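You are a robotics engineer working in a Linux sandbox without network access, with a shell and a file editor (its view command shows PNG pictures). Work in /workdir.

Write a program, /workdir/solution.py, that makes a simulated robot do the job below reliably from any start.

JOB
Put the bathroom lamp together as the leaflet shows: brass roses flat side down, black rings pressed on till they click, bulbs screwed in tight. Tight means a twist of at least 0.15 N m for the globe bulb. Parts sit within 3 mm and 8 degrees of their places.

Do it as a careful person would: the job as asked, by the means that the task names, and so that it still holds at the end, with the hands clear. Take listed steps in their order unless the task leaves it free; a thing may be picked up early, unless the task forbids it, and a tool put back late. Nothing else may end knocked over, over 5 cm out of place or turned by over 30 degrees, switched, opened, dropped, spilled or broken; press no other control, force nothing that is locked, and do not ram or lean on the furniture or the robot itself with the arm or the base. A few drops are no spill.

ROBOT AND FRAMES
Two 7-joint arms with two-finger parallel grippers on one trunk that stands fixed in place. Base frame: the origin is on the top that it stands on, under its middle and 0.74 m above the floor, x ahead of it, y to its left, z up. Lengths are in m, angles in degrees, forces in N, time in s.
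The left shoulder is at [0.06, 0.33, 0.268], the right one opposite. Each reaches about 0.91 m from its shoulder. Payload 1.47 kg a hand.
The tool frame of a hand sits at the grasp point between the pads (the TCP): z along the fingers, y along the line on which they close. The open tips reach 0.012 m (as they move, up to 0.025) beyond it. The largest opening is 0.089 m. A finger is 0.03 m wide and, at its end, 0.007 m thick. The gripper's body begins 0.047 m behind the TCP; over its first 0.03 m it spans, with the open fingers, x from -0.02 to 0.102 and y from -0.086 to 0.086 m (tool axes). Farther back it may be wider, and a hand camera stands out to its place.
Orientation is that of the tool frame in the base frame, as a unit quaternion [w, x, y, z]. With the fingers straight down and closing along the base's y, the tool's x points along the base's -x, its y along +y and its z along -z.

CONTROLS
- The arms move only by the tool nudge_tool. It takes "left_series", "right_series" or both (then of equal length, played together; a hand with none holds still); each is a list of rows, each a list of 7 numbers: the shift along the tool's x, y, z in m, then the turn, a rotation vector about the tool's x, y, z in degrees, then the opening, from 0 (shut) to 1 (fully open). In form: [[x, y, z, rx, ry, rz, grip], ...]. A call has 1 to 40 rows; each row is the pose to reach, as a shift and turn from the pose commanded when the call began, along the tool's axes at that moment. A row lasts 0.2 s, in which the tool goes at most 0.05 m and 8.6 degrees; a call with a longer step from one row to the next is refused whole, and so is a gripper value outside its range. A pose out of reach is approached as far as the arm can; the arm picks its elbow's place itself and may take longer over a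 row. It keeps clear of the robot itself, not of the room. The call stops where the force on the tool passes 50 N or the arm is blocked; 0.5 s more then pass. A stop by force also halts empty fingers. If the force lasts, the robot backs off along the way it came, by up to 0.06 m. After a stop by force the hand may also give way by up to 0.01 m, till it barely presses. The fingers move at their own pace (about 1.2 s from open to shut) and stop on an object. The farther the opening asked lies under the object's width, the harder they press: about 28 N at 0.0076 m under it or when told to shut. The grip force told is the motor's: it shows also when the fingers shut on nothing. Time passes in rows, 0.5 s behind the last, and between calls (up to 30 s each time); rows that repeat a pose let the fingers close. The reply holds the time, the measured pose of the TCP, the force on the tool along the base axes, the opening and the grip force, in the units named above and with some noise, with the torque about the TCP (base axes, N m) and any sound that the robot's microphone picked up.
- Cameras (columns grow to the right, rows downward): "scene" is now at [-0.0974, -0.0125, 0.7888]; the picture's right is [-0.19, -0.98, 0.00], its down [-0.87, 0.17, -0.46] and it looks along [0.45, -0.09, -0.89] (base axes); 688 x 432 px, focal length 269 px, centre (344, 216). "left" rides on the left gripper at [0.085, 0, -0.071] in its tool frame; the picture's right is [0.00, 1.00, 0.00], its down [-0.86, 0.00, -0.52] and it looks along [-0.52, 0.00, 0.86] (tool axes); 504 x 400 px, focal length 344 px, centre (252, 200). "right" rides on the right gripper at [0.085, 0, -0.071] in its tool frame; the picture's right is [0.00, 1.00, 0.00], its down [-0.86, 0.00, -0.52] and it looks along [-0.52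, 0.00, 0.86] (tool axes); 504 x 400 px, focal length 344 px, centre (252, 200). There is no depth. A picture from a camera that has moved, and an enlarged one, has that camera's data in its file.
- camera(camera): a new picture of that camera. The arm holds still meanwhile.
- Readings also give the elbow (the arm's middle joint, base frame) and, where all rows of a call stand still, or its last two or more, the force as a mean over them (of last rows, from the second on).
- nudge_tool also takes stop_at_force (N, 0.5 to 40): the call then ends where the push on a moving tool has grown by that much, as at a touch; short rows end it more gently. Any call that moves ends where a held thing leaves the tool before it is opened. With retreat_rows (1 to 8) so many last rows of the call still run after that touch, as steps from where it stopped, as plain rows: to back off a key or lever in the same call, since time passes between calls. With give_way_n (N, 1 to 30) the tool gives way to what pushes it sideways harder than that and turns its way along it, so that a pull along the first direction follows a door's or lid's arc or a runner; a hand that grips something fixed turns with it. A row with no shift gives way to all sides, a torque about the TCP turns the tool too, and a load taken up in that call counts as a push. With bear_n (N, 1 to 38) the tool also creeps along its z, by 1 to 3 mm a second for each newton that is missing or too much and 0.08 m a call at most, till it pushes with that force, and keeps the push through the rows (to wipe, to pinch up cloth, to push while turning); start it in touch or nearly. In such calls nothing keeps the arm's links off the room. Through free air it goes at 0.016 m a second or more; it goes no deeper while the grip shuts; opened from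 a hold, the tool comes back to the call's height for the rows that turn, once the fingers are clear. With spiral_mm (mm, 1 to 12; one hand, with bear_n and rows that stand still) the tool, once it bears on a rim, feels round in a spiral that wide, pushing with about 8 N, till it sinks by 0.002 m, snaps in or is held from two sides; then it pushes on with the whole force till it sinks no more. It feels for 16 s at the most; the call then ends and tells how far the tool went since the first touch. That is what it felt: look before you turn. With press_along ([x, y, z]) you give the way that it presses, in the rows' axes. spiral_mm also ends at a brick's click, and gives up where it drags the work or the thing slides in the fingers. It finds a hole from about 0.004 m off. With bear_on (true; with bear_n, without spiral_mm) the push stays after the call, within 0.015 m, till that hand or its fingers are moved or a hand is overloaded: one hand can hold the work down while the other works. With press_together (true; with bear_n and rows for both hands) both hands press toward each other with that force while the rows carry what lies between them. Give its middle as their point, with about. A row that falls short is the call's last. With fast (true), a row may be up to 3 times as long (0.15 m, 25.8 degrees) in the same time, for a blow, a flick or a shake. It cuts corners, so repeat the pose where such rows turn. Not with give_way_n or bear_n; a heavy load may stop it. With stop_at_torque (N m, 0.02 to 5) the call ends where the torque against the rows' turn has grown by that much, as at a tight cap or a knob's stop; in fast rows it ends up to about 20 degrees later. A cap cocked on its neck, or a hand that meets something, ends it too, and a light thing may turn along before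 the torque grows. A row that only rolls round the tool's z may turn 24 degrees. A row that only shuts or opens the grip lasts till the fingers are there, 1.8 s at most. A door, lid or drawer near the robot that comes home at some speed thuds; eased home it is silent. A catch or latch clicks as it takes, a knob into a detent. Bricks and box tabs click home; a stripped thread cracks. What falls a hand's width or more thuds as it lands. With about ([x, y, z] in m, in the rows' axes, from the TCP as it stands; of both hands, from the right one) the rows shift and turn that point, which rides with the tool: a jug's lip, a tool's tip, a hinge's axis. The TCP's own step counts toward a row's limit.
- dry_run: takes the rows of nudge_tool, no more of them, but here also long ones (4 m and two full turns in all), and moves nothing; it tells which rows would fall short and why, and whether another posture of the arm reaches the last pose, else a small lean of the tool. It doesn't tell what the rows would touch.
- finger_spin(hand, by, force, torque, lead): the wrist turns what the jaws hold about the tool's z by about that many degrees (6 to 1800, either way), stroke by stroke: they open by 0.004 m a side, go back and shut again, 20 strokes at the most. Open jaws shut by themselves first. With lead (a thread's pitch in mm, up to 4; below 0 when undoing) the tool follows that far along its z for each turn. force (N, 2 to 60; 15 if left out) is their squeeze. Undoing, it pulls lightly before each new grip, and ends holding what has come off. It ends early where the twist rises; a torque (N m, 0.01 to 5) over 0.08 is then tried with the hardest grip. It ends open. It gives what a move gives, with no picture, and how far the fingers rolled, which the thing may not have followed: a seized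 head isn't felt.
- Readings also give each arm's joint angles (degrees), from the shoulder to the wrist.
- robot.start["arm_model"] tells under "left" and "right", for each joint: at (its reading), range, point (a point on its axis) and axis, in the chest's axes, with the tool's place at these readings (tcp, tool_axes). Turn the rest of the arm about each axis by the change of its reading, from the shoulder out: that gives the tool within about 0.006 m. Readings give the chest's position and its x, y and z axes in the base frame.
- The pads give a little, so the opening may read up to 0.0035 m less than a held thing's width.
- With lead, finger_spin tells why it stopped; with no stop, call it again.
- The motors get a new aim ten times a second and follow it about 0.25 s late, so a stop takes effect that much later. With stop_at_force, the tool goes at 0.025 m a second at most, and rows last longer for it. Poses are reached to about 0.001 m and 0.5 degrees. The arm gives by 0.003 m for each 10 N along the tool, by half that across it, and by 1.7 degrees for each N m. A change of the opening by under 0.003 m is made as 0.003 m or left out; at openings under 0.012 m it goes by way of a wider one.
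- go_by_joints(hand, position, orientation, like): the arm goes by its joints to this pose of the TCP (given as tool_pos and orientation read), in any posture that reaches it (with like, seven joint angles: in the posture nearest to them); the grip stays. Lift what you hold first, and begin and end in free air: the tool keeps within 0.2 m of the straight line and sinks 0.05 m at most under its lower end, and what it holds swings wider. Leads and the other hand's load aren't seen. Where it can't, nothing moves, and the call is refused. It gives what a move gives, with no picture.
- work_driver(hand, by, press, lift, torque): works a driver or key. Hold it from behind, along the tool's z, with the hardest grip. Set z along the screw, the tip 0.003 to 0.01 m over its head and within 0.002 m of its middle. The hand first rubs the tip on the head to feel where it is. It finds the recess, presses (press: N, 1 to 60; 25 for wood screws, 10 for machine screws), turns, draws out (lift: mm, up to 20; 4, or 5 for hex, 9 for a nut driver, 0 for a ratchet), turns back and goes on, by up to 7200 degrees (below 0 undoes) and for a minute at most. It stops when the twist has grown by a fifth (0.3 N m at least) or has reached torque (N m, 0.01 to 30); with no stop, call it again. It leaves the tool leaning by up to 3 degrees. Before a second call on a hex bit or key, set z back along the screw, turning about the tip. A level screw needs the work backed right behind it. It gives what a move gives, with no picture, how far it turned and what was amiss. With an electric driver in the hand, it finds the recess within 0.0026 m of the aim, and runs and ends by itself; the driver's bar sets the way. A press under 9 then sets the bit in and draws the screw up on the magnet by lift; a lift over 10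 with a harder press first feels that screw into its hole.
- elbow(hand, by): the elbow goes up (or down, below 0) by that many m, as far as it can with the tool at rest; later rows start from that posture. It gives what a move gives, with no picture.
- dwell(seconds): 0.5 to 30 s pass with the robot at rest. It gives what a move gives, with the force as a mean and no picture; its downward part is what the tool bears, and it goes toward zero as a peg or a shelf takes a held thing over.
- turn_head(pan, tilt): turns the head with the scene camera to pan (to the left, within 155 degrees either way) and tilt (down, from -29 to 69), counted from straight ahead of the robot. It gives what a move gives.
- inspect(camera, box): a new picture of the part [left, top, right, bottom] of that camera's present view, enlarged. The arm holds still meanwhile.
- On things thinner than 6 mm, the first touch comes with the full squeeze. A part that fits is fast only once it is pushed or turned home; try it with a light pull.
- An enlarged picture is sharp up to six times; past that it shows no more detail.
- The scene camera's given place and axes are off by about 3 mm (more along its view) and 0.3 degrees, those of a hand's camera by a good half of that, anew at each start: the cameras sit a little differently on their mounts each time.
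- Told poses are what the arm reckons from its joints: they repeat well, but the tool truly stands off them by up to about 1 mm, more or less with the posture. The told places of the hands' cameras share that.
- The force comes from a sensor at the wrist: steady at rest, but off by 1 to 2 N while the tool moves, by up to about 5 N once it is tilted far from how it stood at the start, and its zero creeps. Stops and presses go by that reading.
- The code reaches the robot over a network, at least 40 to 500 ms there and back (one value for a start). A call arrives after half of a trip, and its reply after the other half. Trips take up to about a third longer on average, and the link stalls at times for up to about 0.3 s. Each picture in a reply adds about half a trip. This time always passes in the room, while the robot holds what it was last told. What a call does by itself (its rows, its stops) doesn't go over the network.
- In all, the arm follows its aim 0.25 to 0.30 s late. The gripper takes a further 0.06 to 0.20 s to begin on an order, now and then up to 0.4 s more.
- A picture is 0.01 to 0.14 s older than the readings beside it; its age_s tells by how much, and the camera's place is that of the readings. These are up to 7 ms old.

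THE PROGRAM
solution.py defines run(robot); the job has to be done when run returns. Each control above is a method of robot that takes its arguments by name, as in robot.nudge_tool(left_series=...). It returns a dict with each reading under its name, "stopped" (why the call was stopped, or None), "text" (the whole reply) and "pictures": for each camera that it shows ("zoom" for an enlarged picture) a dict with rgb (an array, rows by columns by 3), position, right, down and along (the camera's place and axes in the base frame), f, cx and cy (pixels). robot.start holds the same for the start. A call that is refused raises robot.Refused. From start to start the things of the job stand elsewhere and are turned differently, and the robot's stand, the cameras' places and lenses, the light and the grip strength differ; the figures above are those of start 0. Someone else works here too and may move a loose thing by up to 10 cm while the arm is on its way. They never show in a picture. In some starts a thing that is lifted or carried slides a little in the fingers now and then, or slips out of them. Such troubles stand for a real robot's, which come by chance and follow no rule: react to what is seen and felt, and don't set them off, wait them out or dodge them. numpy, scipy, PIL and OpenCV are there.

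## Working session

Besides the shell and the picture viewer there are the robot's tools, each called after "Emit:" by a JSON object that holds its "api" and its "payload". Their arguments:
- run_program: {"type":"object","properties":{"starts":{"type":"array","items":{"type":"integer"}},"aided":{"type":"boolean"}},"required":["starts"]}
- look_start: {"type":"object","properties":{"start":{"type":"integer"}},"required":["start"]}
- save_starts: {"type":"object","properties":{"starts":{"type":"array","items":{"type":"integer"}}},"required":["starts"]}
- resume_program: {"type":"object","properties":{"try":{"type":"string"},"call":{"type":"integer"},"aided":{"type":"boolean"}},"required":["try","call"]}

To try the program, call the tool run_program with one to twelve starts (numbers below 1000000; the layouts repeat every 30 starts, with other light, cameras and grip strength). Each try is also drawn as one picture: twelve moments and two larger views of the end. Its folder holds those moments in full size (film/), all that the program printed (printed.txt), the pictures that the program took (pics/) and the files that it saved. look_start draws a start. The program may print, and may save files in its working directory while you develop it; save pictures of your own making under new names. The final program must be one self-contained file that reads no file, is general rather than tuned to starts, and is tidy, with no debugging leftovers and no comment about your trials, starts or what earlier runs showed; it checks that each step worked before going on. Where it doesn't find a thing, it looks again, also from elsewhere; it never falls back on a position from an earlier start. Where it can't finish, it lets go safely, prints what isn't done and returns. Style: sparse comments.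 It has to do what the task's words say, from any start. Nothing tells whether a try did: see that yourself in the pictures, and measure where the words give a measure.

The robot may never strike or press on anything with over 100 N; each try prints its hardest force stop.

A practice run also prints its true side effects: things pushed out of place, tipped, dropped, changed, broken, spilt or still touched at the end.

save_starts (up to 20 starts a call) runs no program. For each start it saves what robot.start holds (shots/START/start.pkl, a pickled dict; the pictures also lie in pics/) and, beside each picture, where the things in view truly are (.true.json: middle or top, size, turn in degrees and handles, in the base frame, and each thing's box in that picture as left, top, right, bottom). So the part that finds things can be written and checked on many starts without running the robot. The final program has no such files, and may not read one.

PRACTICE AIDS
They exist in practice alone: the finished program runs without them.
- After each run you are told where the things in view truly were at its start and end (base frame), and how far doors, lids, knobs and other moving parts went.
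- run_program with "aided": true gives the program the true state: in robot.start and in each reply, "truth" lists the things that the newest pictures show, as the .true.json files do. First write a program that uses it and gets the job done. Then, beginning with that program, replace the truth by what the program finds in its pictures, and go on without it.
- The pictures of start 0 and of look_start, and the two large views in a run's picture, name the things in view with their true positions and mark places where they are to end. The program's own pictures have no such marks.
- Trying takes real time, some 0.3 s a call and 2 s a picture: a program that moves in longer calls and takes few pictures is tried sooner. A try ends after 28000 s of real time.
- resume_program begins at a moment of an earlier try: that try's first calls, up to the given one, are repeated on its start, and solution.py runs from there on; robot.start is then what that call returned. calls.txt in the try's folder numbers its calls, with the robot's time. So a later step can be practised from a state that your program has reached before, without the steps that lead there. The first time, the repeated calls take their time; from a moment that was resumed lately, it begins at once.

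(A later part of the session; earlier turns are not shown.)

```bash
cd /workdir/dev; cat p_arm.py p_dev.py
```

```text
def tip_reach(width):
    """How far the fingertips reach past the TCP at this opening."""
    side = 0.0355 - (FULL_OPENING - width) / 2
    return np.sqrt(0.055 ** 2 - side ** 2) - 0.030


def box_points(*spans, step=0.015):
    return grid(*[np.linspace(a, b, 1 + int(np.ceil((b - a) / step))) for a, b in spans])


def finger_boxes(opening):
    """Boxes (x, y, z spans in the tool frame) that hold one finger and its knuckle."""
    tip, pad = tip_reach(opening), opening / 2
    return [((-0.016, 0.016), (pad, pad + 0.011), (tip - 0.045, tip - 0.015)),
            ((-0.016, 0.016), (pad, pad + 0.034), (tip - 0.07, tip - 0.045)),
            ((-0.0155, 0.0155), (pad, pad + 0.008), (tip - 0.015, tip))]


@lru_cache
def hand_points(opening, shut_to=None):
    """Points that fill the fingers, on their way from one opening to the other, the body, camera and wrist."""
    shut_to = shut_to or opening
    half = [box_points(*box) for box in finger_boxes(opening)[:2]]
    half += [box_points((-0.0155, 0.0155), (shut_to / 2, opening / 2 + 0.008), [tip_reach(shut_to)] * 2, step=0.008),
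             box_points((-0.02, 0.02), (0, 0.086), (-0.11, -0.052), step=0.022),
             box_points((0.02, 0.104), (0, 0.026), (-0.1, -0.044)),
             box_points((-0.045, 0.045), (0.02, 0.055), (-0.25, -0.08), step=0.025)]
    return np.vstack([*half, np.vstack(half) * [1, -1, 1]])


@dataclass(frozen=True, eq=False)
class Pose:
    """A TCP place with the fingers down, leaning about the closing axis (camera up) and canted sideways."""
    pos: np.ndarray
    yaw: float
    lean: float = 0.0
    cant: float = 0.0

    @property
    def angles(self):
        return np.array([self.yaw, self.lean, self.cant])

    @cached_property
    def rot(self):
        return Rotation.from_euler("ZYX", self.angles + [0, 180, 0], degrees=True).as_matrix()

    def place(self, points):
        return self.pos + points @ self.rot.T

    def shifted(self, by):
        return replace(self, pos=self.pos + by)

    def about(self, point):
        """The pose that has this point of the tool where this one has the TCP."""
        return self.shifted(-self.rot @ point)

    def at_height(self, z):
        return self.shifted((z - self.pos[2]) * UP)

    def towards(self, other, part):
        return Pose(self.pos + part * (other.pos - self.pos), *(self.angles + part * (other.angles - self.angles)))

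    def twist_from(self, rot):
        return np.degrees(Rotation.from_matrix(rot.T @ self.rot).magnitude())


class Arm:
    def __init__(self, robot, name):
        self.robot, self.name = robot, name
        self.side = 1 if name == "left" else -1
        self.shoulder = SHOULDER * [1, self.side, 1]
        self.mount_error = np.zeros(3)
        self.reply = robot.start
        self.opening = FULL_OPENING
        self.hold = None
        self.snapped = False
        self.sync_with_wrist()

    def read(self, what):
        return np.array(self.reply[f"{self.name}_{what}"], float)

    def measured(self):
        w, x, y, z = self.read("orientation")
        return self.read("tool_pos"), Rotation.from_quat([x, y, z, w]).as_matrix()

    def resync(self, poses):
        """Goes on from where the tool really is, which is near one of these poses."""
        pos, self.rot = self.measured()
        self.pose = replace(min(poses, key=lambda pose: pose.twist_from(self.rot)), pos=pos)

    def sync_with_wrist(self):
        """Counts the yaw's whole turns from the last joint, so that no later move winds it past its stop."""
        pos, rot = self.measured()
        yaw = heading_of(rot[:, 1]) - 90
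        rough = self.bearing(pos) + self.side * (self.read("joint angles")[6] + 180)
        self.resync([Pose(pos, yaw + 360 * round((rough - yaw) / 360))])

    def bearing(self, place):
        return heading_of(place - self.shoulder)

    def yaws(self, place):
        """The yaws that the last joint allows at this place."""
        return [self.bearing(place) + self.side * turn for turn in range(25, 340, 10)]

    def wrist_room(self, pose):
        """The wrist's distance from the shoulder; the elbow can't fold it under about 0.135 m."""
        along = pose.rot[:, 2]
        flange = pose.pos - 0.2467 * along - self.shoulder
        outward = flange * [1, 1, 0]
        return np.linalg.norm(flange - 0.076 * unit(outward - along * (outward @ along)))

    def row(self, pose):
        shift = self.rot.T @ (pose.pos - self.pose.pos)
        turn = Rotation.from_matrix(self.rot.T @ pose.rot).as_rotvec(degrees=True)
        return [float(v) for v in (*shift, *turn, np.clip(self.opening / FULL_OPENING, 0, 1))]

    def steps(self, path, step, turn=7.5):
        poses, last = [], self.pose
        for goal in path:
            angle = np.abs(goal.angles - last.angles).sum()
            count = int(np.ceil(max(np.linalg.norm(goal.pos - last.pos) / step, angle / turn, 1)))
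            poses += [last.towards(goal, k / count) for k in range(1, count + 1)]
            last = goal
        return poses

    def move(self, *path, step=0.04, rest=0, **options):
        """Follows the path; tells whether its end was reached without a stop."""
        twist = self.pose.twist_from(self.rot)
        poses = [self.pose] * int(0.8 < twist < 8) + self.steps(path, step) + [path[-1]] * rest
        while poses:
            count = 1
            while count < min(len(poses), 40) and np.abs(poses[count].angles - self.pose.angles).sum() < 150:
                count += 1
            batch, poses = poses[:count], poses[count:]
            self.reply = self.robot.nudge_tool(**{f"{self.name}_series": [self.row(p) for p in batch]}, **options)
            self.snapped |= "snap" in self.reply["text"]
            if not self.arrived([self.pose, *batch]):
                if 'by as much as was asked' not in self.reply['text']: note('  !!', self.read('joint angles'), [l[:200] for l in self.reply['text'].split('\n') if not l.startswith(('left_','right_','chest','clock','left joints','right joints'))])  #dev
                return False
        return True

    def arrived(self, poses):
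        self.pose, self.rot = poses[-1], poses[-1].rot
        pos, rot = self.measured()
        miss = np.linalg.norm(pos - self.pose.pos) - 0.0005 * np.linalg.norm(self.read("ft_force"))
        twist = self.pose.twist_from(rot)
        if self.reply["stopped"] or miss > 0.0025 or twist > 1.5:
            self.resync([a.towards(b, part) for a, b in zip(poses, poses[1:]) for part in np.linspace(0, 1, 11)])
        return not self.reply["stopped"] and miss < 0.006 and twist < 3

    def can_follow(self, *path):
        rows = [self.row(p) for p in self.steps(path, 0.1, 24.0)][:40]
        return "every row is in reach" in self.robot.dry_run(**{f"{self.name}_series": rows})["text"]

    def grip(self, opening):
        self.opening = opening
        return self.move(self.pose)

    def grips(self, hold):
        return abs(self.read("width") - hold.width) < 0.0034

    @property
    def loaded(self):
        return self.read("width") > self.opening + 0.0015

    def spin(self, **options):
        self.reply = self.robot.finger_spin(hand=self.name, **options)
        self.opening = float(self.read("width"))
        self.sync_with_wrist()
        return self.reply["stopped"] or ""

    def straighten(self):
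        """Brings the elbow back over the arm; out to the side it runs the shoulder into its stop."""
        if abs(self.read("joint angles")[2]) > 15:
            self.reply = self.robot.elbow(hand=self.name, by=0.3)
            self.resync([self.pose])

    def swing_to(self, pose):
        """Goes there by the joints, in the plain elbow-up posture."""
        bearing = self.bearing(pose.pos)
        like = [-self.side * bearing, -35, 0, 130, 0, 80, self.side * (pose.yaw - bearing) - 180]
        x, y, z, w = Rotation.from_matrix(pose.rot).as_quat()
        self.reply = self.robot.go_by_joints(hand=self.name, position=[float(v) for v in pose.pos],
                                             orientation=[float(v) for v in (w, x, y, z)],
                                             like=[float(v) for v in like])
        return self.arrived([self.pose, pose])

    def shoot(self):
        reply = self.robot.camera(camera=self.name)
        dev_save(self, reply)  #dev
        return Shot(self, reply["pictures"][self.name], *self.measured(), float(self.read("width")))


@dataclass
class Shot:
    """A hand camera's picture with the hand's state at that moment."""
    arm: Arm
    picture: dict
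    pos: np.ndarray
    rot: np.ndarray
    width: float

    def view(self, hidden=(), past_fingers=True):
        fingers = [self.pos + (grid(*box) * [1, side, 1]) @ self.rot.T
                   for box in finger_boxes(self.width) for side in (1, -1) if past_fingers]
        return View(self.picture, self.rot @ self.arm.mount_error, [*fingers, *hidden])


# ---- dev logging
import pickle, sys
LOG=[]; TRUTH=[]
TN={'rose':'lamp rose','sleeve':'fluted sleeve','ring':'locking ring','bulb':'globe bulb'}
NOTES=open('out.txt','w',buffering=1)
def note(*a): print(*[np.round(x,4).tolist() if isinstance(x,(np.ndarray,float,np.floating)) else x for x in a],file=NOTES)
def dev_save(arm, reply):
    n=len(LOG); tag=sys._getframe(2).f_code.co_name; pic=reply['pictures'][arm.name]
    TRUTH[:]=reply.get('truth') or []
    cv2.imwrite(f'd{n:03d}_{tag}.png', pic['rgb'][...,::-1])
    pos,rot=arm.measured(); h=arm.hold
    LOG.append(dict(file=f'd{n:03d}_{tag}.png',tag=tag,arm=arm.name,pos=pos,rot=rot,width=float(arm.read('width')),truth=list(TRUTH),delta=arm.mount_error.copy(),
        hold=h and (h.kind.name,h.foot,h.axis),sockets=[(s.place,[k.name for k in s.fitted]) for s in JOB[0].room.sockets],pic={k:v for k,v in pic.items() if k!='rgb'}))
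    pickle.dump(LOG,open('log.pkl','wb')); note(f'  [d{n:03d} {tag}]')
JOB=[]
def dev_error(p):
    T=[t for t in TRUTH if t['name']==TN[p.kind.name]]
    if not T: return ''
    t=min(T,key=lambda t:np.linalg.norm(p.block.centre-t['centre']))
    return 'ERR %s tilt %.0f/%.0f'%(((p.block.centre-t['centre'])*1000).round(1).tolist(),tilt_of(p.axis),t['tilt'])
def dev_report(room):
    return ' | '.join(k.name+' '+' '.join('%.2f@%.3f,%.3f%s'%(p.score,*p.waist[:2],'' if p.axis[2]>.9 else '/%.0f'%tilt_of(p.axis)) for p in room.loose(k)) for k in KINDS)
def dev_text(arm): return [l[:200] for l in arm.reply['text'].split('\n') if not l.startswith(('left_','right_','chest','clock'))]
def dev_socket(place):
    for t in TRUTH:
        if t['name']=='lamp bar':
            d=[place[:2]-t['centre'][:2]-k*.11*direction(90,t['yaw'])[:2] for k in(-1,0,1)]
            return 'ERR %s'%(min(d,key=np.linalg.norm)*1000).round(1).tolist()
    return ''
```

```bash
cd /workdir/dev; cat p_view.py p_eyes.py; cat exp_5.py; cat chk.sh rec.sh
```

```text
class View:
    """A hand camera's picture, prepared for matching outlines against its colour edges."""

    def __init__(self, picture, shift, hidden):
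        self.rgb = picture["rgb"]
        self.eye = np.array(picture["position"]) + shift
        self.axes = np.array([picture["right"], picture["down"], picture["along"]])
        self.focal, self.centre = picture["f"], np.array([picture["cx"], picture["cy"]]) - 0.5
        self.open = np.ones(self.rgb.shape[:2], np.uint8)
        for corners in hidden:
            cv2.fillConvexPoly(self.open, cv2.convexHull(np.round(self.project(corners)).astype(np.int32)), 0)
        self.open = cv2.erode(self.open, np.ones((7, 7)))
        self.open[[0, -1]] = self.open[:, [0, -1]] = 0

        levels, around = (cv2.GaussianBlur(self.rgb.astype(np.float32), (0, 0), sigma) for sigma in (0.9, 4.0))
        self.blueness = np.where(self.open, (levels[..., 2] + 8) / (levels[..., 0] + 8), np.float32(np.nan))
        gx, gy = (cv2.Sobel(levels, -1, dx, 1 - dx, scale=0.125) / (around + 25) for dx in (1, 0))
        xx, yy, xy = (gx * gx).sum(2), (gy * gy).sum(2), (gx * gy).sum(2)
        self.tensor = np.dstack([xx, 2 * xy, yy]) * self.open[..., None]
        self.field = np.dstack([xx - yy, 2 * xy]) * (self.open / (xx + yy + 0.03 ** 2))[..., None].astype(np.float32)

    def project(self, points):
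        local = (points - self.eye) @ self.axes.T
        return self.centre + self.focal * local[..., :2] / np.maximum(local[..., 2:], 0.01)

    def slid_to(self, point, height):
        """The point on the same line of sight at this height."""
        return self.eye + (point - self.eye) * (height - self.eye[2]) / (point[2] - self.eye[2])

    def sample(self, image, points):
        pixels = np.atleast_3d(self.project(points).T).T.astype(np.float32)
        return cv2.remap(image, pixels, None, cv2.INTER_LINEAR).reshape(*points.shape[:-1], -1)

    def normals(self, points, tangents):
        du, dv = unit(self.project(points + 1e-4 * tangents) - self.project(points)).T
        return -dv, du

    def match(self, points, tangents, shifts=np.zeros((1, 3))):
        """For each shift, how well these edges agree in direction with the picture's (1 at best)."""
        if len(points) < 8:
            return np.zeros(len(shifts))
        nx, ny = self.normals(points, tangents)
        moved = points + shifts[:, None]
        agreement = (self.sample(self.field, moved) * np.c_[nx * nx - ny * ny, 2 * nx * ny]).sum((1, 2))
        return agreement / np.maximum(self.sample(self.open, moved).sum((1, 2)), 0.8 * len(points))

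    def match_panel(self, panel, foot, axis, shifts):
        """As match, plus how much of the rim parts something paler inside from the wood outside."""
        points, tangents = panel.edges(foot, axis)
        inward = points.mean(0) - points
        inward = 0.007 * unit(inward - tangents * (inward * tangents).sum(1, keepdims=True))
        inside, outside = (self.sample(self.blueness, points + side + shifts[:, None]) for side in (inward, -inward))
        contrast = np.nan_to_num(np.clip((inside - outside) / 0.1, -1, 1)).mean((1, 2))
        return self.match(points, tangents, shifts) + contrast

    def has_colour(self, kind, foot, axis):
        points = kind.solid.placed(foot, axis)
        red, blueness = self.sample(self.rgb, points)[:, 0], self.sample(self.blueness, points)[:, 0]
        seen = np.isfinite(blueness) & (self.sample(self.open, points)[:, 0] > 0)
        fits = (kind.red[0] <= red) & (red <= kind.red[1]) & (kind.blueness[0] < blueness) & (blueness < kind.blueness[1])
        glare = (red > 235) & (kind is ROSE)
        return seen.mean() > 0.5 and (fits | glare)[seen].mean() > (0.75 if kind is BULB else 0.5)

    def score(self, solid, foot, axis, screens=()):
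        """As match, but for the worst-borne-out direction of edges, so that a straight edge can't pass for a part."""
        points, tangents = solid.edges(foot, axis, self.eye, screens)
        if len(points) < 8:
            return 0.0
        nx, ny = self.normals(points, tangents)
        doubled = np.c_[nx * nx - ny * ny, 2 * nx * ny]
        angles = np.arange(8) * np.pi / 4
        weights = 1 + np.c_[np.cos(angles), np.sin(angles)] @ doubled.T
        agreement = weights @ (self.sample(self.field, points) * doubled).sum(1)
        return np.min(agreement / np.maximum(weights @ self.sample(self.open, points)[:, 0], 0.7 * weights.sum(1)))

    def best_shift(self, solid, foot, axis, shifts, screens=()):
        scores = self.match(*solid.edges(foot, axis, self.eye, screens), shifts)
        return scores.max(), foot + shifts[scores.argmax()]

    def shows(self, point, margin=0):
        pixel = self.project(point)
        return np.all(pixel > -margin) and np.all(pixel < np.array(self.open.shape[::-1]) + margin)

    def shows_all(self, points):
        return self.sample(self.open, points).mean() > 0.95

    def sweep(self, solid, axis, height, least):
        """All places on the table where the solid, with its foot at this height, matches at least so well."""
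        found, shifts = [], patch(0.025, 0.0025)
        for tile in grid(np.arange(0.0, 0.7, 0.05), np.arange(-0.65, 0.66, 0.05), [height]):
            if self.shows(tile + 0.7 * solid.height * axis, 10):
                score, foot = self.best_shift(solid, tile, axis, shifts)
                if score > least:
                    found.append((score, foot))
        return found

    def refine(self, solid, foot, axis, slides, turns=(), pivot=0.0, screens=()):
        """Slides the solid along, and turns it about, the given directions to where its edges are sharpest."""
        slides, turns = np.reshape(slides, (-1, 3)), np.reshape(turns, (-1, 3))
        for size in (1.0, 0.4):
            points, tangents = solid.edges(foot, axis, self.eye, screens)
            if len(points) < 8:
                break
            nx, ny = self.normals(points, tangents)
            across, middle = np.c_[nx * nx, nx * ny, ny * ny], foot + pivot * axis

            def motion(x):
                turn = cv2.Rodrigues(0.03 * x[len(slides):] @ turns)[0]
                return turn, middle - turn @ middle + 0.001 * x[:len(slides)] @ slides

            def dullness(x):
                turn, shift = motion(x)
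                energy = (self.sample(self.tensor, points @ turn.T + shift) * across).sum(1)
                return -np.mean(np.abs(energy) ** 0.25)

            count = len(slides) + len(turns)
            simplex = np.vstack([np.zeros(count), size * np.eye(count)])
            best = minimize(dullness, simplex[0], method="Nelder-Mead",
                            options={"initial_simplex": simplex, "xatol": 0.02, "fatol": 1.0})
            turn, shift = motion(best.x)
            foot, axis = turn @ foot + shift, turn @ axis
        return foot, axis



class Eyes:
    """Turns the hand cameras' pictures into what the room holds."""

    def __init__(self, room):
        self.room = room
        self.phantoms = []

    def find_trays(self, views):
        table = grid(np.arange(0, 0.7, 0.002), np.arange(-0.65, 0.65, 0.002), [TRAY_RIM]).reshape(350, -1, 3)
        blueness = np.nan_to_num([view.sample(view.blueness, table) for view in views]).max(0)
        fits = []
        for least in (0.95, 1.04, 1.13, 1.25, 1.4):
            blue = cv2.morphologyEx((blueness > least).astype(np.uint8), cv2.MORPH_OPEN, np.ones((2, 2)))
            for outline in cv2.findContours(blue, cv2.RETR_EXTERNAL, cv2.CHAIN_APPROX_SIMPLE)[0]:
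                centre, size, heading = cv2.minAreaRect(np.float32(table[outline[:, 0, 1], outline[:, 0, 0], :2]))
                half = np.where(np.array(size) > TRAY_HALF.sum(), *TRAY_HALF)
                fits.append((np.abs(size - 2 * half).max(), Block(np.array(centre), TRAY_FLOOR, 0.0, half, heading)))
        for misfit, tray in sorted(fits, key=lambda fit: -fit[0]):
            if misfit < 0.02:
                self.room.trays = [old for old in self.room.trays if old.beside(tray.centre) > 0.05] + [tray]
        return len(self.room.trays) == 2

    def find_panel(self, views, panel, places, headings, shifts):
        fits = []
        for place in places:
            for heading in headings:
                scores = sum(view.match_panel(panel, place, direction(90, heading), shifts) for view in views)
                fits.append((scores.max(), place + shifts[scores.argmax()], heading))
        return max(fits, key=lambda fit: fit[0])

    def find_leaflet(self, views):
        places = grid(np.arange(0.35, 0.66, 0.1), np.arange(-0.2, 0.21, 0.1), [0.0])
        _, foot, heading = self.find_panel(views, LEAFLET, places, range(-12, 13, 3), patch(0.048, 0.006))
        score, *leaflet = self.find_panel(views, LEAFLET, [foot], heading + np.arange(-3, 4), patch(0.01, 0.002))
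        note('leaflet', score, *leaflet)  #dev
        if score > 0.6:
            self.room.leaflet = leaflet
        return score > 0.6

    def find_sockets(self, views):
        """Takes each likely socket for the middle one, and keeps that which the bar and both others bear out."""
        sockets = self.room.sockets or [Socket(np.zeros(3)) for _ in range(3)]
        solid, height = sockets[1].landmark
        marks = sorted((mark for view in views for mark in view.sweep(solid, UP, height, 0.35)), key=lambda m: -m[0])
        fits = []
        for _, middle in marks[:16]:
            score, _, heading = self.find_panel(views, BAR, [middle * [1, 1, 0]], range(0, 180, 2), np.zeros((1, 3)))
            along = direction(90, heading)
            along *= 1 if along @ (sockets[2].place - sockets[0].place) >= 0 else -1
            seen = [max((self.sight(view, Socket(middle + k * SOCKET_PITCH * along, socket.fitted))
                         for view in views), key=lambda fit: fit[0]) for k, socket in zip((-1, 0, 1), sockets)]
            fits.append((score + sum(fit[0] for fit in seen), seen))
        _, seen = max(fits, key=lambda fit: fit[0], default=(0, [(0, None)]))
        note('sockets', [round(float(f[0]), 2) for f in sorted(fits, key=lambda f: -f[0])[:5]], *[x for f in seen for x in f])  #dev
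        if min(score for score, _ in seen) < 0.5:
            return False
        for socket, (_, place) in zip(sockets, seen):
            socket.place = place
        self.room.sockets = sockets
        self.room.bar = Block(sockets[1].place, BAR_TOP, 0.0, BAR_HALF, heading_of(sockets[2].place - sockets[0].place))
        return True

    def sight(self, view, socket):
        """How well, and where exactly, the view shows this socket."""
        solid, height = socket.landmark
        screens = socket.screens(solid, height)
        if not view.shows(socket.at(height + solid.height)):
            return 0.0, socket.place
        _, foot = view.best_shift(solid, socket.at(height), UP, patch(0.012, 0.0008), screens)
        foot, _ = view.refine(solid, foot, UP, LEVEL, screens=screens)
        return view.score(solid, foot, UP, screens), foot

    def calibrate(self, shots, socket):
        """Finds how the camera sits off its told place from the way one socket seems to move between views."""
        for _ in range(3):
            rows, places = [], []
            for shot in shots:
                view = shot.view()
                score, place = self.sight(view, socket)
                if score < 0.5:
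                    note('calibration score', score)  #dev
                    return False
                ray = place + (0.06 - place[2]) * UP - view.eye
                rows.append(np.c_[np.eye(2), ((np.outer(ray / ray[2], UP) - np.eye(3)) @ shot.rot)[:2]])
                places.append(place[:2])
            solution = np.linalg.lstsq(np.vstack(rows), np.concatenate(places), rcond=None)[0]
            shots[0].arm.mount_error += solution[2:]
        note('calibrated', shots[0].arm.name, shots[0].arm.mount_error, solution, 1000 * (np.vstack(rows) @ solution - np.concatenate(places)))  #dev
        socket.place = np.array([*solution[:2], BAR_TOP])
        return np.linalg.norm(shots[0].arm.mount_error) < 0.02

    def settle(self, view, kind, foot, axis):
        """The part fitted near there, resting on whatever floor is at that place."""
        waist = foot + kind.waist * axis
        height = self.room.floor(waist) + kind.solid.standing_height(axis) + kind.waist * axis[2]
        foot = view.slid_to(waist, height) - kind.waist * axis
        foot, axis = view.refine(kind.solid, foot, axis, LEVEL, [UP] if abs(axis[2]) < 0.6 else [], kind.waist)
        return Part(kind, foot, axis, view.score(kind.solid, foot, axis) * view.has_colour(kind, foot, axis))

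    def scan(self, shot, sought=None, rests=2):
        """Renews the list of loose parts within this picture. Only the sought kind is looked for in other poses."""
        foot, heading = self.room.leaflet
        stacks = [solid.placed(socket.at(z), UP) for socket in self.room.sockets for solid, z in socket.stack]
        view, found = shot.view([foot + LEAFLET.corners @ turn_about("z", heading).T, *stacks]), []
        for kind in filter(self.room.wanting, KINDS):
            rough = [Part(kind, foot, axis, score) for axis in kind.rests(rests if kind is sought else 1)
                     for score, foot in view.sweep(kind.solid, axis, kind.solid.standing_height(axis) + 0.003, 0.35)
                     if view.has_colour(kind, foot, axis)]
            found += [self.settle(view, kind, part.foot, part.axis) for part in distinct(rough)]
        unseen = [part for part in self.room.parts if not view.shows_all(part.kind.solid.placed(part.foot, part.axis))
                  or part.kind is not sought and part.lying]
        self.room.parts = distinct([*filter(self.plausible, found), *unseen])
        for part in self.room.loose(BULB):
            if not part.lying and all(apart(cup.centre, part.foot) > 0.03 for cup in self.room.cups):
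                self.room.cups.append(Block(part.foot, CUP_TOP, 0.013))
        note('scan', dev_report(self.room))  #dev

    def plausible(self, part):
        doubted = any(part.kind is phantom.kind and part.overlaps(phantom) for phantom in self.phantoms)
        return (part.score > (0.72 if doubted else 0.45)
                and min(apart(part.waist, SHOULDER * [1, side, 1]) for side in (1, -1)) > 0.075
                and min(apart(part.waist, socket.place) for socket in self.room.sockets) > 0.025
                and (part.kind is not BULB or part.lying or self.room.floor(part.foot) == TRAY_FLOOR))

    def examine(self, shot, part):
        """The part as it is seen from close by, or None if it isn't there."""
        view, kind, floor = shot.view(), part.kind, self.room.floor(part.waist)
        fits = []
        for axis in kind.rests(3 if part.lying else 2):
            foot = (part.waist - kind.waist * axis) * [1, 1, 0] + (floor + kind.solid.standing_height(axis)) * UP
            fits.append((*view.best_shift(kind.solid, foot, axis, patch(0.015, 0.001)), axis))
        fits = [self.settle(view, kind, foot, axis) for _, foot, axis in sorted(fits, key=lambda fit: -fit[0])[:4]]
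        seen = max(fits, key=lambda fit: fit.score)
        if not seen.lying and kind is not BULB:
            tipped = max((self.free_fit(view, fit) for fit in fits if not fit.lying), key=lambda fit: fit.score)
            note('  tipped', tipped.score, tilt_of(tipped.axis), tipped.foot - seen.foot)  #dev
            if tipped.score > seen.score + (0.04 if np.hypot(*tipped.axis[:2]) > 0.1 else 0.12):
                seen = tipped
        note('  examine', [round(float(f.score), 2) for f in fits], seen.foot, seen.axis, dev_error(seen))  #dev
        return seen if seen.score > 0.5 else None

    def free_fit(self, view, part):
        """The part fitted in all ways, for when it may lie across or hang on something."""
        kind, fits = part.kind, []
        shifts = grid(*[np.arange(-0.006, 0.0061, 0.0015)] * 2, np.arange(-0.004, 0.0121, 0.002))
        for lean in [UP] + [direction(tilt, heading) for tilt in (10, 22, 35) for heading in range(0, 360, 30)]:
            axis = lean * np.sign(part.axis[2])
            fits.append((*view.best_shift(kind.solid, part.waist - kind.waist * axis, axis, shifts), axis))
        _, foot, axis = max(fits, key=lambda fit: fit[0])
        foot, axis = view.refine(kind.solid, foot, axis, np.eye(3), LEVEL, kind.waist)
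        return Part(kind, foot, axis, view.score(kind.solid, foot, axis) * view.has_colour(kind, foot, axis))

    def check_hold(self, shot, hold):
        """Brings the hold up to date with how the part sits in the fingers; tells whether it is seen there."""
        view, kind, rot = shot.view(past_fingers=False), hold.kind, shot.rot
        solid, middle = kind.solid, shot.pos + rot @ (hold.foot + kind.height / 2 * hold.axis)

        def fit(axis, shifts, slides, turns=()):
            _, foot = view.best_shift(solid, middle - kind.height / 2 * axis, axis, shifts)
            foot, axis = view.refine(solid, foot, axis, slides, turns, kind.waist)
            return Part(kind, foot, axis, view.score(solid, foot, axis))

        def likelihood(part):
            shift, turn = np.linalg.norm(part.block.centre - middle), np.linalg.norm(part.axis - axis)
            return part.score - 10 * max(shift - 0.004, 0) - 0.12 * min(turn, 0.7)

        axis, play = rot @ hold.axis, [-0.001, 0, 0.001]
        short, long = np.arange(-0.003, 0.0031, 0.001), np.arange(-0.014, 0.0141, 0.001)
        seen = max((fit(axis, grid(span, play) @ [axis, rot[:, 1]], [axis, rot[:, 1]]) for span in (short, long)),
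                   key=likelihood)
        first = seen  #dev
        shifts = grid(long, play, long) @ rot.T
        turned = [fit(way * rot @ turn_about("y", turn) @ hold.axis, shifts, rot.T, rot.T[:2])
                  for way in ((1, -1) if kind in (ROSE, RING) else (1,)) for turn in (0, -12, 12, -25, 25)]
        if kind is BULB:
            # With its foot hidden behind the globe, a bulb shows nothing of how it is turned.
            turned = [part for part in turned
                      if np.linalg.norm(np.cross(unit(part.foot - view.eye), part.waist - view.eye)) > kind.radius]
        shifted = [fit(axis, grid(span, play, span) @ rot.T, rot.T) for span in (short, long)]
        other = max(shifted + turned, key=likelihood)
        if likelihood(other) > likelihood(seen) + 0.07:
            seen = other
            if abs(seen.axis @ axis) > np.cos(np.radians(1.5 if kind is BULB else 4)):
                seen.axis = np.sign(seen.axis @ axis) * axis
        note('  hold', first.score, (first.foot - shot.pos) @ rot - hold.foot, 'free', other.score, (other.foot - shot.pos) @ rot - hold.foot, np.degrees(np.arccos(min(1, other.axis @ rot @ hold.axis))), dev_error(seen))  #dev
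        if seen.score > 0.4:
            hold.foot, hold.axis = (seen.foot - shot.pos) @ rot, seen.axis @ rot
        return seen.score > 0.4

    def part_on(self, shot, socket, kind):
        """The part of this kind that is on the socket, seated or not; None if there is none."""
        view, solid = shot.view(), kind.solid
        shifts = grid(*[np.arange(-0.001, 0.0011, 0.001)] * 2, np.arange(-0.002, 0.002, 0.0005))
        _, foot = max((view.best_shift(solid, socket.at(z), UP, shifts, socket.screens(solid, z))
                       for z in np.arange(kind.seat, SOCKET_TOP + 0.003, 0.004)), key=lambda fit: fit[0])
        screens = socket.screens(solid, foot[2])
        foot, _ = view.refine(solid, foot, UP, np.eye(3), screens=screens)
        seen = Part(kind, foot, UP, view.score(solid, foot, UP, screens) * view.has_colour(kind, foot, UP))
        note('  on socket', seen.score, seen.foot - socket.at(kind.seat), dev_error(seen))  #dev
        if seen.score > 0.55 and foot[2] > kind.seat - 0.006:
            return seen
        fits = [self.free_fit(view, Part(kind, socket.at(max(kind.seat + 0.008, 0.064)), UP))]
        if kind is BULB:
            fits += filter(None, [self.examine(shot, Part(kind, socket.at(0.0) - kind.waist * LEVEL[0], LEVEL[0]))])
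        fits = [fit for fit in fits if fit.score > 0.6 and fit.foot[2] > kind.seat - 0.006]
        for fit in fits: note('  askew', fit.score, fit.foot - socket.at(kind.seat), tilt_of(fit.axis), dev_error(fit))  #dev
        return max(fits, key=lambda fit: fit.score, default=None)


def distinct(parts):
    """The best of all parts found at the same place. A rose goes first, as its glare can look like a sleeve."""
    kept = []
    for part in sorted(parts, key=lambda part: -part.score * (1.3 if part.kind is ROSE else 1)):
        if not any(part.overlaps(other) for other in kept):
            kept.append(part)
    return kept


DROP = [0, False]
_move, _complete, _carry = Arm.move, Job.complete, Job.carry_to
_rng = np.random.default_rng()
def move(self, *path, **kw):
    if DROP[1] and self.hold and len(path) > 2:
        DROP[:] = DROP[0] - 1, False
        poses = self.steps(path, 0.04)
        k = int(_rng.uniform(0.0, 0.9) * len(poses)); poses = poses[:min(k + 1, 18)]
        tilt = _rng.uniform(-1, 1, 2) * [40, 15]
        end = replace(poses[-1], lean=poses[-1].lean + tilt[0], cant=poses[-1].cant + tilt[1])
        _move(self, *poses[:-1], end.shifted(0.01 * UP))
        self.grip(self.opening + 0.03); self.hold = None
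        note('DROPPED at', self.pose.pos, tilt.round())
        _move(self, Pose(self.pose.pos + 0.01 * UP, self.pose.yaw))
        return False
    return _move(self, *path, **kw)
def complete(self, kind, socket):
    DROP[0] = 2
    _complete(self, kind, socket)
def carry(self, arm, socket):
    DROP[1] = DROP[0] > 0 and not arm.hold.flipped
    return _carry(self, arm, socket)
def assemble(self):
    self.survey()
    for socket in sorted(self.room.sockets, key=lambda socket: -apart(socket.place, SHOULDER)):
        note('ROSE', socket.place, 't', self.mover.active.reply['clock'])
        self.complete(ROSE, socket)
Arm.move, Job.complete, Job.carry_to, Job.assemble = move, complete, carry, assemble
cd /workdir/runs; for d in $1; do echo == $d; grep -E "^(END|TROUBLE)|!!|swinging" $d/out.txt | grep -v "row 1 (right hand): the held thing left" | cut -c1-${2:-200}; done
cd /workdir/runs; for d in $1; do echo == $d; grep -E "^(END|TROUBLE|ROSE|SLEEVE|RING|BULB|DROPPED)|!!|swinging|examine.*tilt [0-9]+/[1-9]|askew" $d/out.txt | grep -v "row 1 (.* hand): the held thing left\|stopped on its way" | sed -E 's/^(ROSE|SLEEVE|RING|BULB) .* t /\1 /; s/  examine \[([0-9.]+)[^]]*\] (\[[^]]*\]) \[[^]]*\]/  ex \1 \2/' | cut -c1-${2:-200}; done
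```

```bash
cd /workdir/dev; sed -n 264,296p p_job.py; cat t22.py; grep -n -A40 "DROPPED" ../runs/035_start60/out.txt | sed -n 1,10p | cut -c1-200; grep -n "TROUBLE" ../runs/035_start60/out.txt | cut -c1-150
```

```text
    def aim_at(self, arm, part, stance, socket):
        """Looks at the part from close by, and takes another stance if it lies otherwise than was thought."""
        for _ in range(4):
            seen = self.eyes.examine(arm.shoot(), part)
            self.room.parts.remove(part)
            if not seen:
                self.eyes.phantoms.append(part)
                raise Trouble(f"a {part.kind.name} is no longer where it was")
            self.room.parts.append(seen)
            part, pose = seen, stance.poses[-1]
            same = self.grasp(part, pose.yaw, pose.lean, round(stance.opening - stance.hold.width, 4))
            if same and self.mover.ranked(arm, [same], part) and same.cost < stance.cost + 1 + self.mover.variety \
                    and abs(same.hold.slant - stance.hold.slant) < 15:
                self.spot = part.waist
                return part, same
            stance = self.mover.approach(arm, self.grasps(arm, part, socket))
            if not stance:
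                break
        raise Trouble(f"a {part.kind.name} lies where the fingers can't get at it")

    def grab(self, arm, part, stance):
        kind, pose = part.kind, stance.poses[-1]
        clear = part.block.top + 0.006 - pose.place(stance.points)[:, 2].min()
        descent = [pose.shifted(z * UP) for z in (0.004, 0.002, 0)]
        if not (arm.move(pose.shifted(clear * UP), rest=1) and arm.move(*descent, step=0.02, rest=1, stop_at_force=8)):
            raise Trouble(f"the fingers met something beside a {kind.name}")
        arm.grip(stance.hold.width - kind.squeeze)
        note('  gripped', arm.read('width'), arm.read('grip_force'), arm.read('ft_force'))  #dev
        if not arm.grips(stance.hold):
            arm.grip(stance.opening)
            raise Trouble(f"the fingers missed a {kind.name}")
        self.room.parts = [other for other in self.room.parts if other is not part]
import V, pickle, types
from V import *
exec(open('p_job.py').read(), V.__dict__); from V import *
st=pickle.load(open('/workdir/shots/14/start.pkl','rb'))
job=Job(types.SimpleNamespace(start=st)); room=job.room
E=list(entries('028_start14')); e=E[28]
S=[x for x in E if x['tag']=='survey']
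for x in S: x['delta']=e['delta']*0
shots=[Shot(types.SimpleNamespace(mount_error=x['delta']),x['pic'],x['pos'],x['rot'],x['width']) for x in S]
views=[s.view() for s in shots]; V.dev_report=lambda r:''
job.eyes.find_leaflet(views); job.eyes.find_sockets(views); job.eyes.find_trays(views)
for s,(p,f) in zip(room.sockets,e['sockets']): s.place=p; s.fitted=[KN[k] for k in f]
job.eyes.scan(Shot(types.SimpleNamespace(mount_error=e['delta']),e['pic'],e['pos'],e['rot'],e['width']),SLEEVE)
for part in room.loose(SLEEVE):
    print(part.waist.round(3),part.axis.round(2),part.score)
    for arm in job.mover.arms:
        for sock in (room.sockets[1],None):
            g=list(job.grasps(arm,part,sock)); print(' ',arm.name,bool(sock),len(g),[(s.poses[-1].angles.round().tolist(),round(s.cost,1)) for s in g[:3]])
print(room.free_place(1),room.free_place(-1))
27:DROPPED at [0.3367, 0.1621, 0.133] [12.0, -10.0]
28-TROUBLE the left arm was stopped on its way t 86.1 [0.3367, 0.1621, 0.143]
29- stance left cost 0.1069 angles [114.0, 20.0, 0.0] turn 138 wrist 0.3388 open 0.0888 via 0 z 0.3542 t 87.0
30-  [d010 look_down_on]
31-scan rose 0.93@0.274,0.276 0.89@0.187,0.274 0.88@0.323,0.158 | sleeve 0.81@0.184,0.358 0.80@0.361,0.362 0.79@0.272,0.360 | ring 0.87@0.361,-0.311 0.84@0.273,-0.317 0.79@0.185,-0.323 | bulb 0.92@0.3
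32- stance left cost 2.8716 angles [92.0, 0.0, -0.0] turn 125 wrist 0.2385 open 0.0694 via 0 z 0.113 t 90.7
33-  [d011 aim_at]
34-  tipped 0.8381 0.6039 [-0.0001, 0.0004, -0.0009]
35-  examine [0.85, 0.65] [0.3235, 0.1568, 0.0] [0.0, 0.0, 1.0] ERR [-0.5, -1.2, -0.5] tilt 0/0
36-  gripped 0.0532 27.8 [0.1, -0.2, -0.1]
28:TROUBLE the left arm was stopped on its way t 86.1 [0.3367, 0.1621, 0.143]
39:TROUBLE the left arm was stopped on its way t 113.2 [0.2863, -0.0554, 0.143]
69:TROUBLE the left arm was stopped on its way t 190.1 [0.2229, 0.1197, 0.1482]
112:TROUBLE a rose had to be moved to where it can be taken properly t 311.1 [0.3408, -0.2195, 0.0234]
156:TROUBLE the right arm was stopped on its way t 426.6 [0.3417, -0.2203, 0.1431]
248:TROUBLE the left arm was stopped on its way t 654.6 [0.2538, 0.1363, 0.148]
269:TROUBLE the left arm was stopped on its way t 703.0 [0.3065, 0.155, 0.1555]
283:TROUBLE a rose lies where the fingers can't get at it t 726.6 [0.3026, 0.123, 0.137]
297:TROUBLE a rose lies where the fingers can't get at it t 761.6 [0.3027, 0.1228, 0.137]
311:TROUBLE a rose lies where the fingers can't get at it t 799.1 [0.3023, 0.1224, 0.137]
325:TROUBLE a rose lies where the fingers can't get at it t 835.7 [0.3021, 0.1227, 0.137]
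339:TROUBLE a rose lies where the fingers can't get at it t 871.8 [0.3026, 0.1229, 0.137]
353:TROUBLE a rose lies where the fingers can't get at it t 909.8 [0.3022, 0.1229, 0.137]
367:TROUBLE a rose lies where the fingers can't get at it t 946.0 [0.3026, 0.1232, 0.137]
```

```bash
cd /workdir/dev; sed -n 262,312p ../runs/035_start60/out.txt | cut -c1-170
```

```text
 stance left cost 5.7819 angles [265.0, 15.0, 1.0] turn 304 wrist 0.2491 open 0.0694 via 0 z 0.1245 t 679.5
  [d067 aim_at]
  tipped 0.9072 36.1694 [-0.0002, -0.0, 0.0142]
  examine [0.74, 0.68] [0.2773, 0.1459, 0.0142] [0.0427, 0.5886, 0.8073] ERR [-0.4, -1.3, -0.5] tilt 36/35
  gripped 0.0524 27.0 [-0.6, -0.4, -0.5]
 stance left cost 0.9425 angles [85.0, 51.0, -0.0] turn 134 wrist 0.1754 open 0.0444 via 1 z 0.1211 t 695.8
DROPPED at [0.3065, 0.155, 0.1455] [27.0, -9.0]
TROUBLE the left arm was stopped on its way t 703.0 [0.3065, 0.155, 0.1555]
 stance left cost 0.3622 angles [155.0, 0.0, 0.0] turn 205 wrist 0.2637 open 0.0888 via 0 z 0.14 t 705.1
  [d068 look_at]
  on socket 0.0 [-0.0009, 0.0007, 0.0277] ERR [-29.7, -44.1, 27.2] tilt 0/0
 stance left cost 0.2751 angles [85.0, 0.0, 0.0] turn 135 wrist 0.2637 open 0.0888 via 0 z 0.14 t 709.2
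  [d069 look_at]
  on socket 0.1214 [0.0014, 0.0, 0.0301] ERR [-27.4, -44.8, 29.6] tilt 0/0
 stance left cost 0.1451 angles [90.0, 20.0, 0.0] turn 115 wrist 0.3596 open 0.0888 via 0 z 0.3542 t 713.6
  [d070 look_down_on]
scan rose 0.57@0.303,0.123/180 0.46@0.163,-0.399/180 | sleeve 0.80@0.185,0.358 0.80@0.361,0.362 0.79@0.273,0.360 | ring 0.88@0.187,-0.323 0.86@0.274,-0.319 0.83@0.362,-0.
 stance left cost 1.304 angles [75.0, 0.0, 0.0] turn 115 wrist 0.2442 open 0.0694 via 0 z 0.137 t 717.4
  [d071 aim_at]
  tipped 0.7138 5.6975 [0.0002, 0.0006, -0.0009]
  examine [0.73, 0.61] [0.3025, 0.1218, 0.024] [0.0, 0.0, 1.0] ERR [-0.5, -1.2, -0.5] tilt 0/0
TROUBLE a rose lies where the fingers can't get at it t 726.6 [0.3026, 0.123, 0.137]
 stance left cost 0.0619 angles [65.0, 0.0, 0.0] turn 115 wrist 0.2637 open 0.0888 via 0 z 0.14 t 741.9
  [d072 look_at]
  on socket 0.0 [0.0046, 0.0078, 0.0185] ERR [-24.2, -37.0, 18.0] tilt 0/0
 stance left cost 0.4621 angles [135.0, 0.0, 0.0] turn 185 wrist 0.2637 open 0.0888 via 0 z 0.14 t 744.4
  [d073 look_at]
  on socket 0.0 [0.0005, 0.0007, 0.0294] ERR [-28.3, -44.1, 28.9] tilt 0/0
 stance left cost 0.143 angles [105.0, 20.0, 0.0] turn 138 wrist 0.337 open 0.0888 via 0 z 0.3542 t 748.7
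  [d074 look_down_on]
scan rose 0.62@0.303,0.123/180 0.46@0.163,-0.399/180 | sleeve 0.78@0.184,0.359 0.77@0.361,0.362 0.76@0.273,0.360 | ring 0.88@0.187,-0.323 0.86@0.274,-0.319 0.83@0.362,-0.
 stance left cost 1.335 angles [65.0, 0.0, 0.0] turn 105 wrist 0.2444 open 0.0694 via 0 z 0.137 t 752.5
  [d075 aim_at]
  tipped 0.78 0.8671 [0.0001, 0.0004, -0.0008]
  examine [0.79, 0.6] [0.3027, 0.1218, 0.024] [0.0, 0.0, 1.0] ERR [-0.3, -1.2, -0.5] tilt 0/0
TROUBLE a rose lies where the fingers can't get at it t 761.6 [0.3027, 0.1228, 0.137]
 stance left cost 0.3005 angles [35.0, 0.0, 0.0] turn 85 wrist 0.2637 open 0.0888 via 0 z 0.14 t 776.9
  [d076 look_at]
  on socket 0.0 [0.0018, 0.0006, 0.0297] ERR [-27.0, -44.2, 29.2] tilt 0/0
 stance left cost 0.6926 angles [125.0, 0.0, 0.0] turn 175 wrist 0.2637 open 0.0888 via 0 z 0.14 t 779.8
  [d077 look_at]
  on socket 0.0 [-0.0033, 0.0072, 0.0184] ERR [-32.1, -37.6, 17.9] tilt 0/0
 stance left cost 0.4234 angles [165.0, 20.0, 0.0] turn 210 wrist 0.3254 open 0.0888 via 0 z 0.3542 t 784.6
  [d078 look_down_on]
scan rose 0.64@0.302,0.122/180 0.46@0.163,-0.399/180 | sleeve 0.80@0.360,0.361 0.79@0.272,0.359 0.78@0.184,0.359 | ring 0.88@0.187,-0.323 0.86@0.274,-0.319 0.83@0.362,-0.
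 stance left cost 1.7367 angles [44.0, 0.0, 0.0] turn 85 wrist 0.2444 open 0.0694 via 0 z 0.137 t 788.6
  [d079 aim_at]
  tipped 0.8643 0.7791 [-0.0, 0.0001, 0.0001]
  examine [0.88, 0.57] [0.3023, 0.122, 0.024] [0.0, 0.0, 1.0] ERR [-0.7, -1.0, -0.5] tilt 0/0
TROUBLE a rose lies where the fingers can't get at it t 799.1 [0.3023, 0.1224, 0.137]
 stance left cost 0.2123 angles [65.0, 0.0, 0.0] turn 115 wrist 0.2637 open 0.0888 via 0 z 0.14 t 814.7
```

```bash
cd /workdir/dev; grep -n "TROUBLE\|!!" ../runs/035_start62/out.txt | cut -c1-260; n=$(grep -n "other hand missed" ../runs/035_start62/out.txt | head -1 | cut -d: -f1); sed -n "$((n-22)),$((n+16))p" ../runs/035_start62/out.txt | cut -c1-220
```

```text
28:TROUBLE the left arm was stopped on its way t 82.4 [0.3596, 0.2917, 0.143]
39:TROUBLE the left arm was stopped on its way t 107.3 [0.3447, 0.1915, 0.143]
63:TROUBLE the left arm was stopped on its way t 157.7 [0.333, 0.2228, 0.143]
107:TROUBLE the left arm was stopped on its way t 260.9 [0.3057, 0.1814, 0.143]
157:TROUBLE the other hand missed a rose t 403.4 [0.32, 0.28, 0.27]
190:TROUBLE the other hand missed a rose t 507.6 [0.32, 0.28, 0.27]
192:  !! [7.6, -9.4, 29.0, 161.7, 10.6, 26.8, -42.8] ['stops so far: 1, the hardest at 58 N', 'stopped in row 8 (left hand): the force on the tool passed its limit at 58 N (the readings are from after the stop); the commanded pose is now the measured one']
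193:  !! [7.6, -9.3, 29.0, 161.7, 10.5, 26.9, -42.8] ['stops so far: 2, the hardest at 58 N', 'stopped in row 1 (left hand): the force on the tool passed its limit at 50 N (the readings are from after the stop); the commanded pose is now the measured one']
214:TROUBLE the other hand missed a rose t 577.6 [0.32, 0.28, 0.27]
236:TROUBLE the other hand missed a rose t 649.6 [0.32, 0.28, 0.27]
238:  !! [20.7, -8.9, 15.2, 162.2, 5.3, 26.3, -58.9] ['stops so far: 3, the hardest at 58 N', 'stopped in row 9 (left hand): the force on the tool passed its limit at 50 N (the readings are from after the stop); the commanded pose is now the measured one']
255:TROUBLE the other hand missed a rose t 715.7 [0.32, 0.28, 0.27]
257:  !! [27.1, -8.5, 8.3, 162.0, 3.1, 26.4, -37.3] ['stops so far: 4, the hardest at 58 N', 'stopped in row 1 (left hand): the force on the tool passed its limit at 50 N (the readings are from after the stop); the commanded pose is now the measured one']
288:TROUBLE no rose was found within reach t 778.8 [0.3257, 0.091, 0.16]
292:TROUBLE no rose was found within reach t 783.0 [0.3227, 0.1465, 0.3542]
 stance right cost 0.2134 angles [-142.0, 20.0, 0.0] turn 80 wrist 0.3689 open 0.0888 via 0 z 0.3542 t 311.6
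  [d036 look_down_on]
scan rose 0.73@0.314,0.159 | sleeve 0.96@0.445,0.462 0.95@0.357,0.468 0.89@0.269,0.475 | ring 0.84@0.412,-0.209 0.84@0.325,-0.212 0.79@0.237,-0.216 | bulb 0.94@0.417,-0.293 0.94@0.329,-0.297 0.77@0.241,-0.301
 stance right cost 0.0918 angles [-158.0, 20.0, 0.0] turn 129 wrist 0.3851 open 0.0888 via 0 z 0.3542 t 318.9
  [d037 look_down_on]
scan rose 0.73@0.314,0.159 | sleeve 0.96@0.445,0.462 0.95@0.357,0.468 0.89@0.269,0.475 | ring 0.86@0.325,-0.213 0.82@0.412,-0.209 0.79@0.237,-0.216 | bulb 0.85@0.416,-0.293 0.77@0.240,-0.301 0.76@0.328,-0.297
scan rose 0.80@0.314,0.159/180 0.56@0.294,0.310/90 | sleeve 0.96@0.445,0.462 0.82@0.360,0.469 0.80@0.271,0.475 | ring 0.86@0.325,-0.213 0.82@0.412,-0.209 0.79@0.237,-0.216 | bulb 0.85@0.416,-0.293 0.77@0.240,-0.301 0.76@
scan rose 0.76@0.315,0.159/180 0.56@0.303,0.319/90 | sleeve 0.96@0.445,0.462 0.82@0.360,0.469 0.80@0.271,0.475 | ring 0.86@0.325,-0.213 0.82@0.412,-0.209 0.79@0.237,-0.216 | bulb 0.85@0.416,-0.293 0.77@0.240,-0.301 0.76@
scan rose 0.73@0.314,0.159 0.59@0.303,0.318/90 | sleeve 0.85@0.272,0.473 0.84@0.359,0.468 0.82@0.447,0.461 | ring 0.86@0.325,-0.213 0.82@0.412,-0.209 0.79@0.237,-0.216 | bulb 0.85@0.416,-0.293 0.77@0.240,-0.301 0.76@0.32
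scan rose 0.73@0.314,0.159 0.56@0.301,0.319/90 0.46@0.045,0.198/90 | sleeve 0.92@0.269,0.475 0.84@0.359,0.468 0.82@0.447,0.461 | ring 0.86@0.325,-0.213 0.82@0.412,-0.209 0.79@0.237,-0.216 | bulb 0.85@0.416,-0.293 0.77@0.
scan rose 0.73@0.314,0.159 0.63@0.301,0.319/90 0.46@0.045,0.198/90 | sleeve 0.96@0.445,0.462 0.95@0.357,0.468 0.89@0.269,0.475 | ring 0.86@0.325,-0.213 0.82@0.412,-0.209 0.79@0.237,-0.216 | bulb 0.85@0.416,-0.293 0.77@0.
 stance left cost 2.5013 angles [101.0, 0.0, -0.0] turn 135 wrist 0.2318 open 0.0694 via 0 z 0.137 t 302.7
  [d038 aim_at]
  tipped 0.639 179.09 [-0.0002, 0.0007, -0.0018]
  examine [0.62, 0.54] [0.3133, 0.156, 0.037] [0.0, 0.0, -1.0] ERR [1.3, -2.0, -0.5] tilt 180/0
 stance left cost 1.4918 angles [91.0, 0.0, 0.0] turn 125 wrist 0.2327 open 0.0694 via 0 z 0.137 t 359.4
  [d039 aim_at]
  tipped 0.6971 0.7285 [-0.0002, -0.0012, -0.0087]
  examine [0.68, 0.59] [0.3128, 0.1565, 0.037] [0.0, 0.0, -1.0] ERR [0.8, -1.5, -0.5] tilt 180/0
  gripped 0.0532 27.1 [0.0, 0.2, 0.3]
  [d040 turn_over]
  hold 0.4525 [-0.0, -0.0, -0.0035] free 0.7877 [-0.0001, -0.0, 0.0111] nan ERR [0.0, 1.4, 0.7] tilt 90/90
TROUBLE the other hand missed a rose t 403.4 [0.32, 0.28, 0.27]
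 stance left cost 1.1966 angles [71.0, 0.0, 0.0] turn 105 wrist 0.2321 open 0.0444 via 0 z 0.1382 t 403.4
 stance left cost 0.1429 angles [53.0, 0.0, 0.0] turn 95 wrist 0.289 open 0.0888 via 0 z 0.14 t 413.1
  [d041 look_at]
  on socket 0.0 [0.0009, 0.0013, 0.0296] ERR [13.6, -63.8, 29.1] tilt 0/0
 stance left cost 0.594 angles [133.0, 0.0, 0.0] turn 175 wrist 0.289 open 0.0888 via 0 z 0.14 t 415.4
  [d042 look_at]
  on socket 0.0 [-0.0008, 0.0015, 0.029] ERR [11.8, -63.6, 28.5] tilt 0/0
 stance left cost 0.1864 angles [100.0, 20.0, 0.0] turn 127 wrist 0.3463 open 0.0888 via 0 z 0.3542 t 419.4
  [d043 look_down_on]
scan rose 0.77@0.315,0.159/180 | sleeve 0.96@0.445,0.462 0.81@0.272,0.474 0.80@0.360,0.468 | ring 0.86@0.325,-0.213 0.82@0.412,-0.209 0.79@0.237,-0.216 | bulb 0.85@0.416,-0.293 0.77@0.240,-0.301 0.76@0.328,-0.297
 stance left cost 0.3689 angles [72.0, 20.0, 0.0] turn 87 wrist 0.4607 open 0.0888 via 0 z 0.3542 t 422.8
  [d044 look_down_on]
scan rose 0.80@0.315,0.158/180 | sleeve 0.84@0.447,0.461 0.82@0.360,0.467 0.81@0.272,0.474 | ring 0.86@0.325,-0.213 0.82@0.412,-0.209 0.79@0.237,-0.216 | bulb 0.85@0.416,-0.293 0.77@0.240,-0.301 0.76@0.328,-0.297
 stance left cost 0.2467 angles [58.0, 20.0, 0.0] turn 89 wrist 0.357 open 0.0888 via 0 z 0.3542 t 428.8
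  [d045 look_down_on]
scan rose 0.75@0.316,0.157/180 | sleeve 0.85@0.360,0.467 0.84@0.447,0.461 0.81@0.272,0.473 | ring 0.86@0.325,-0.213 0.82@0.412,-0.209 0.79@0.237,-0.216 | bulb 0.85@0.416,-0.293 0.77@0.240,-0.301 0.76@0.328,-0.297
```

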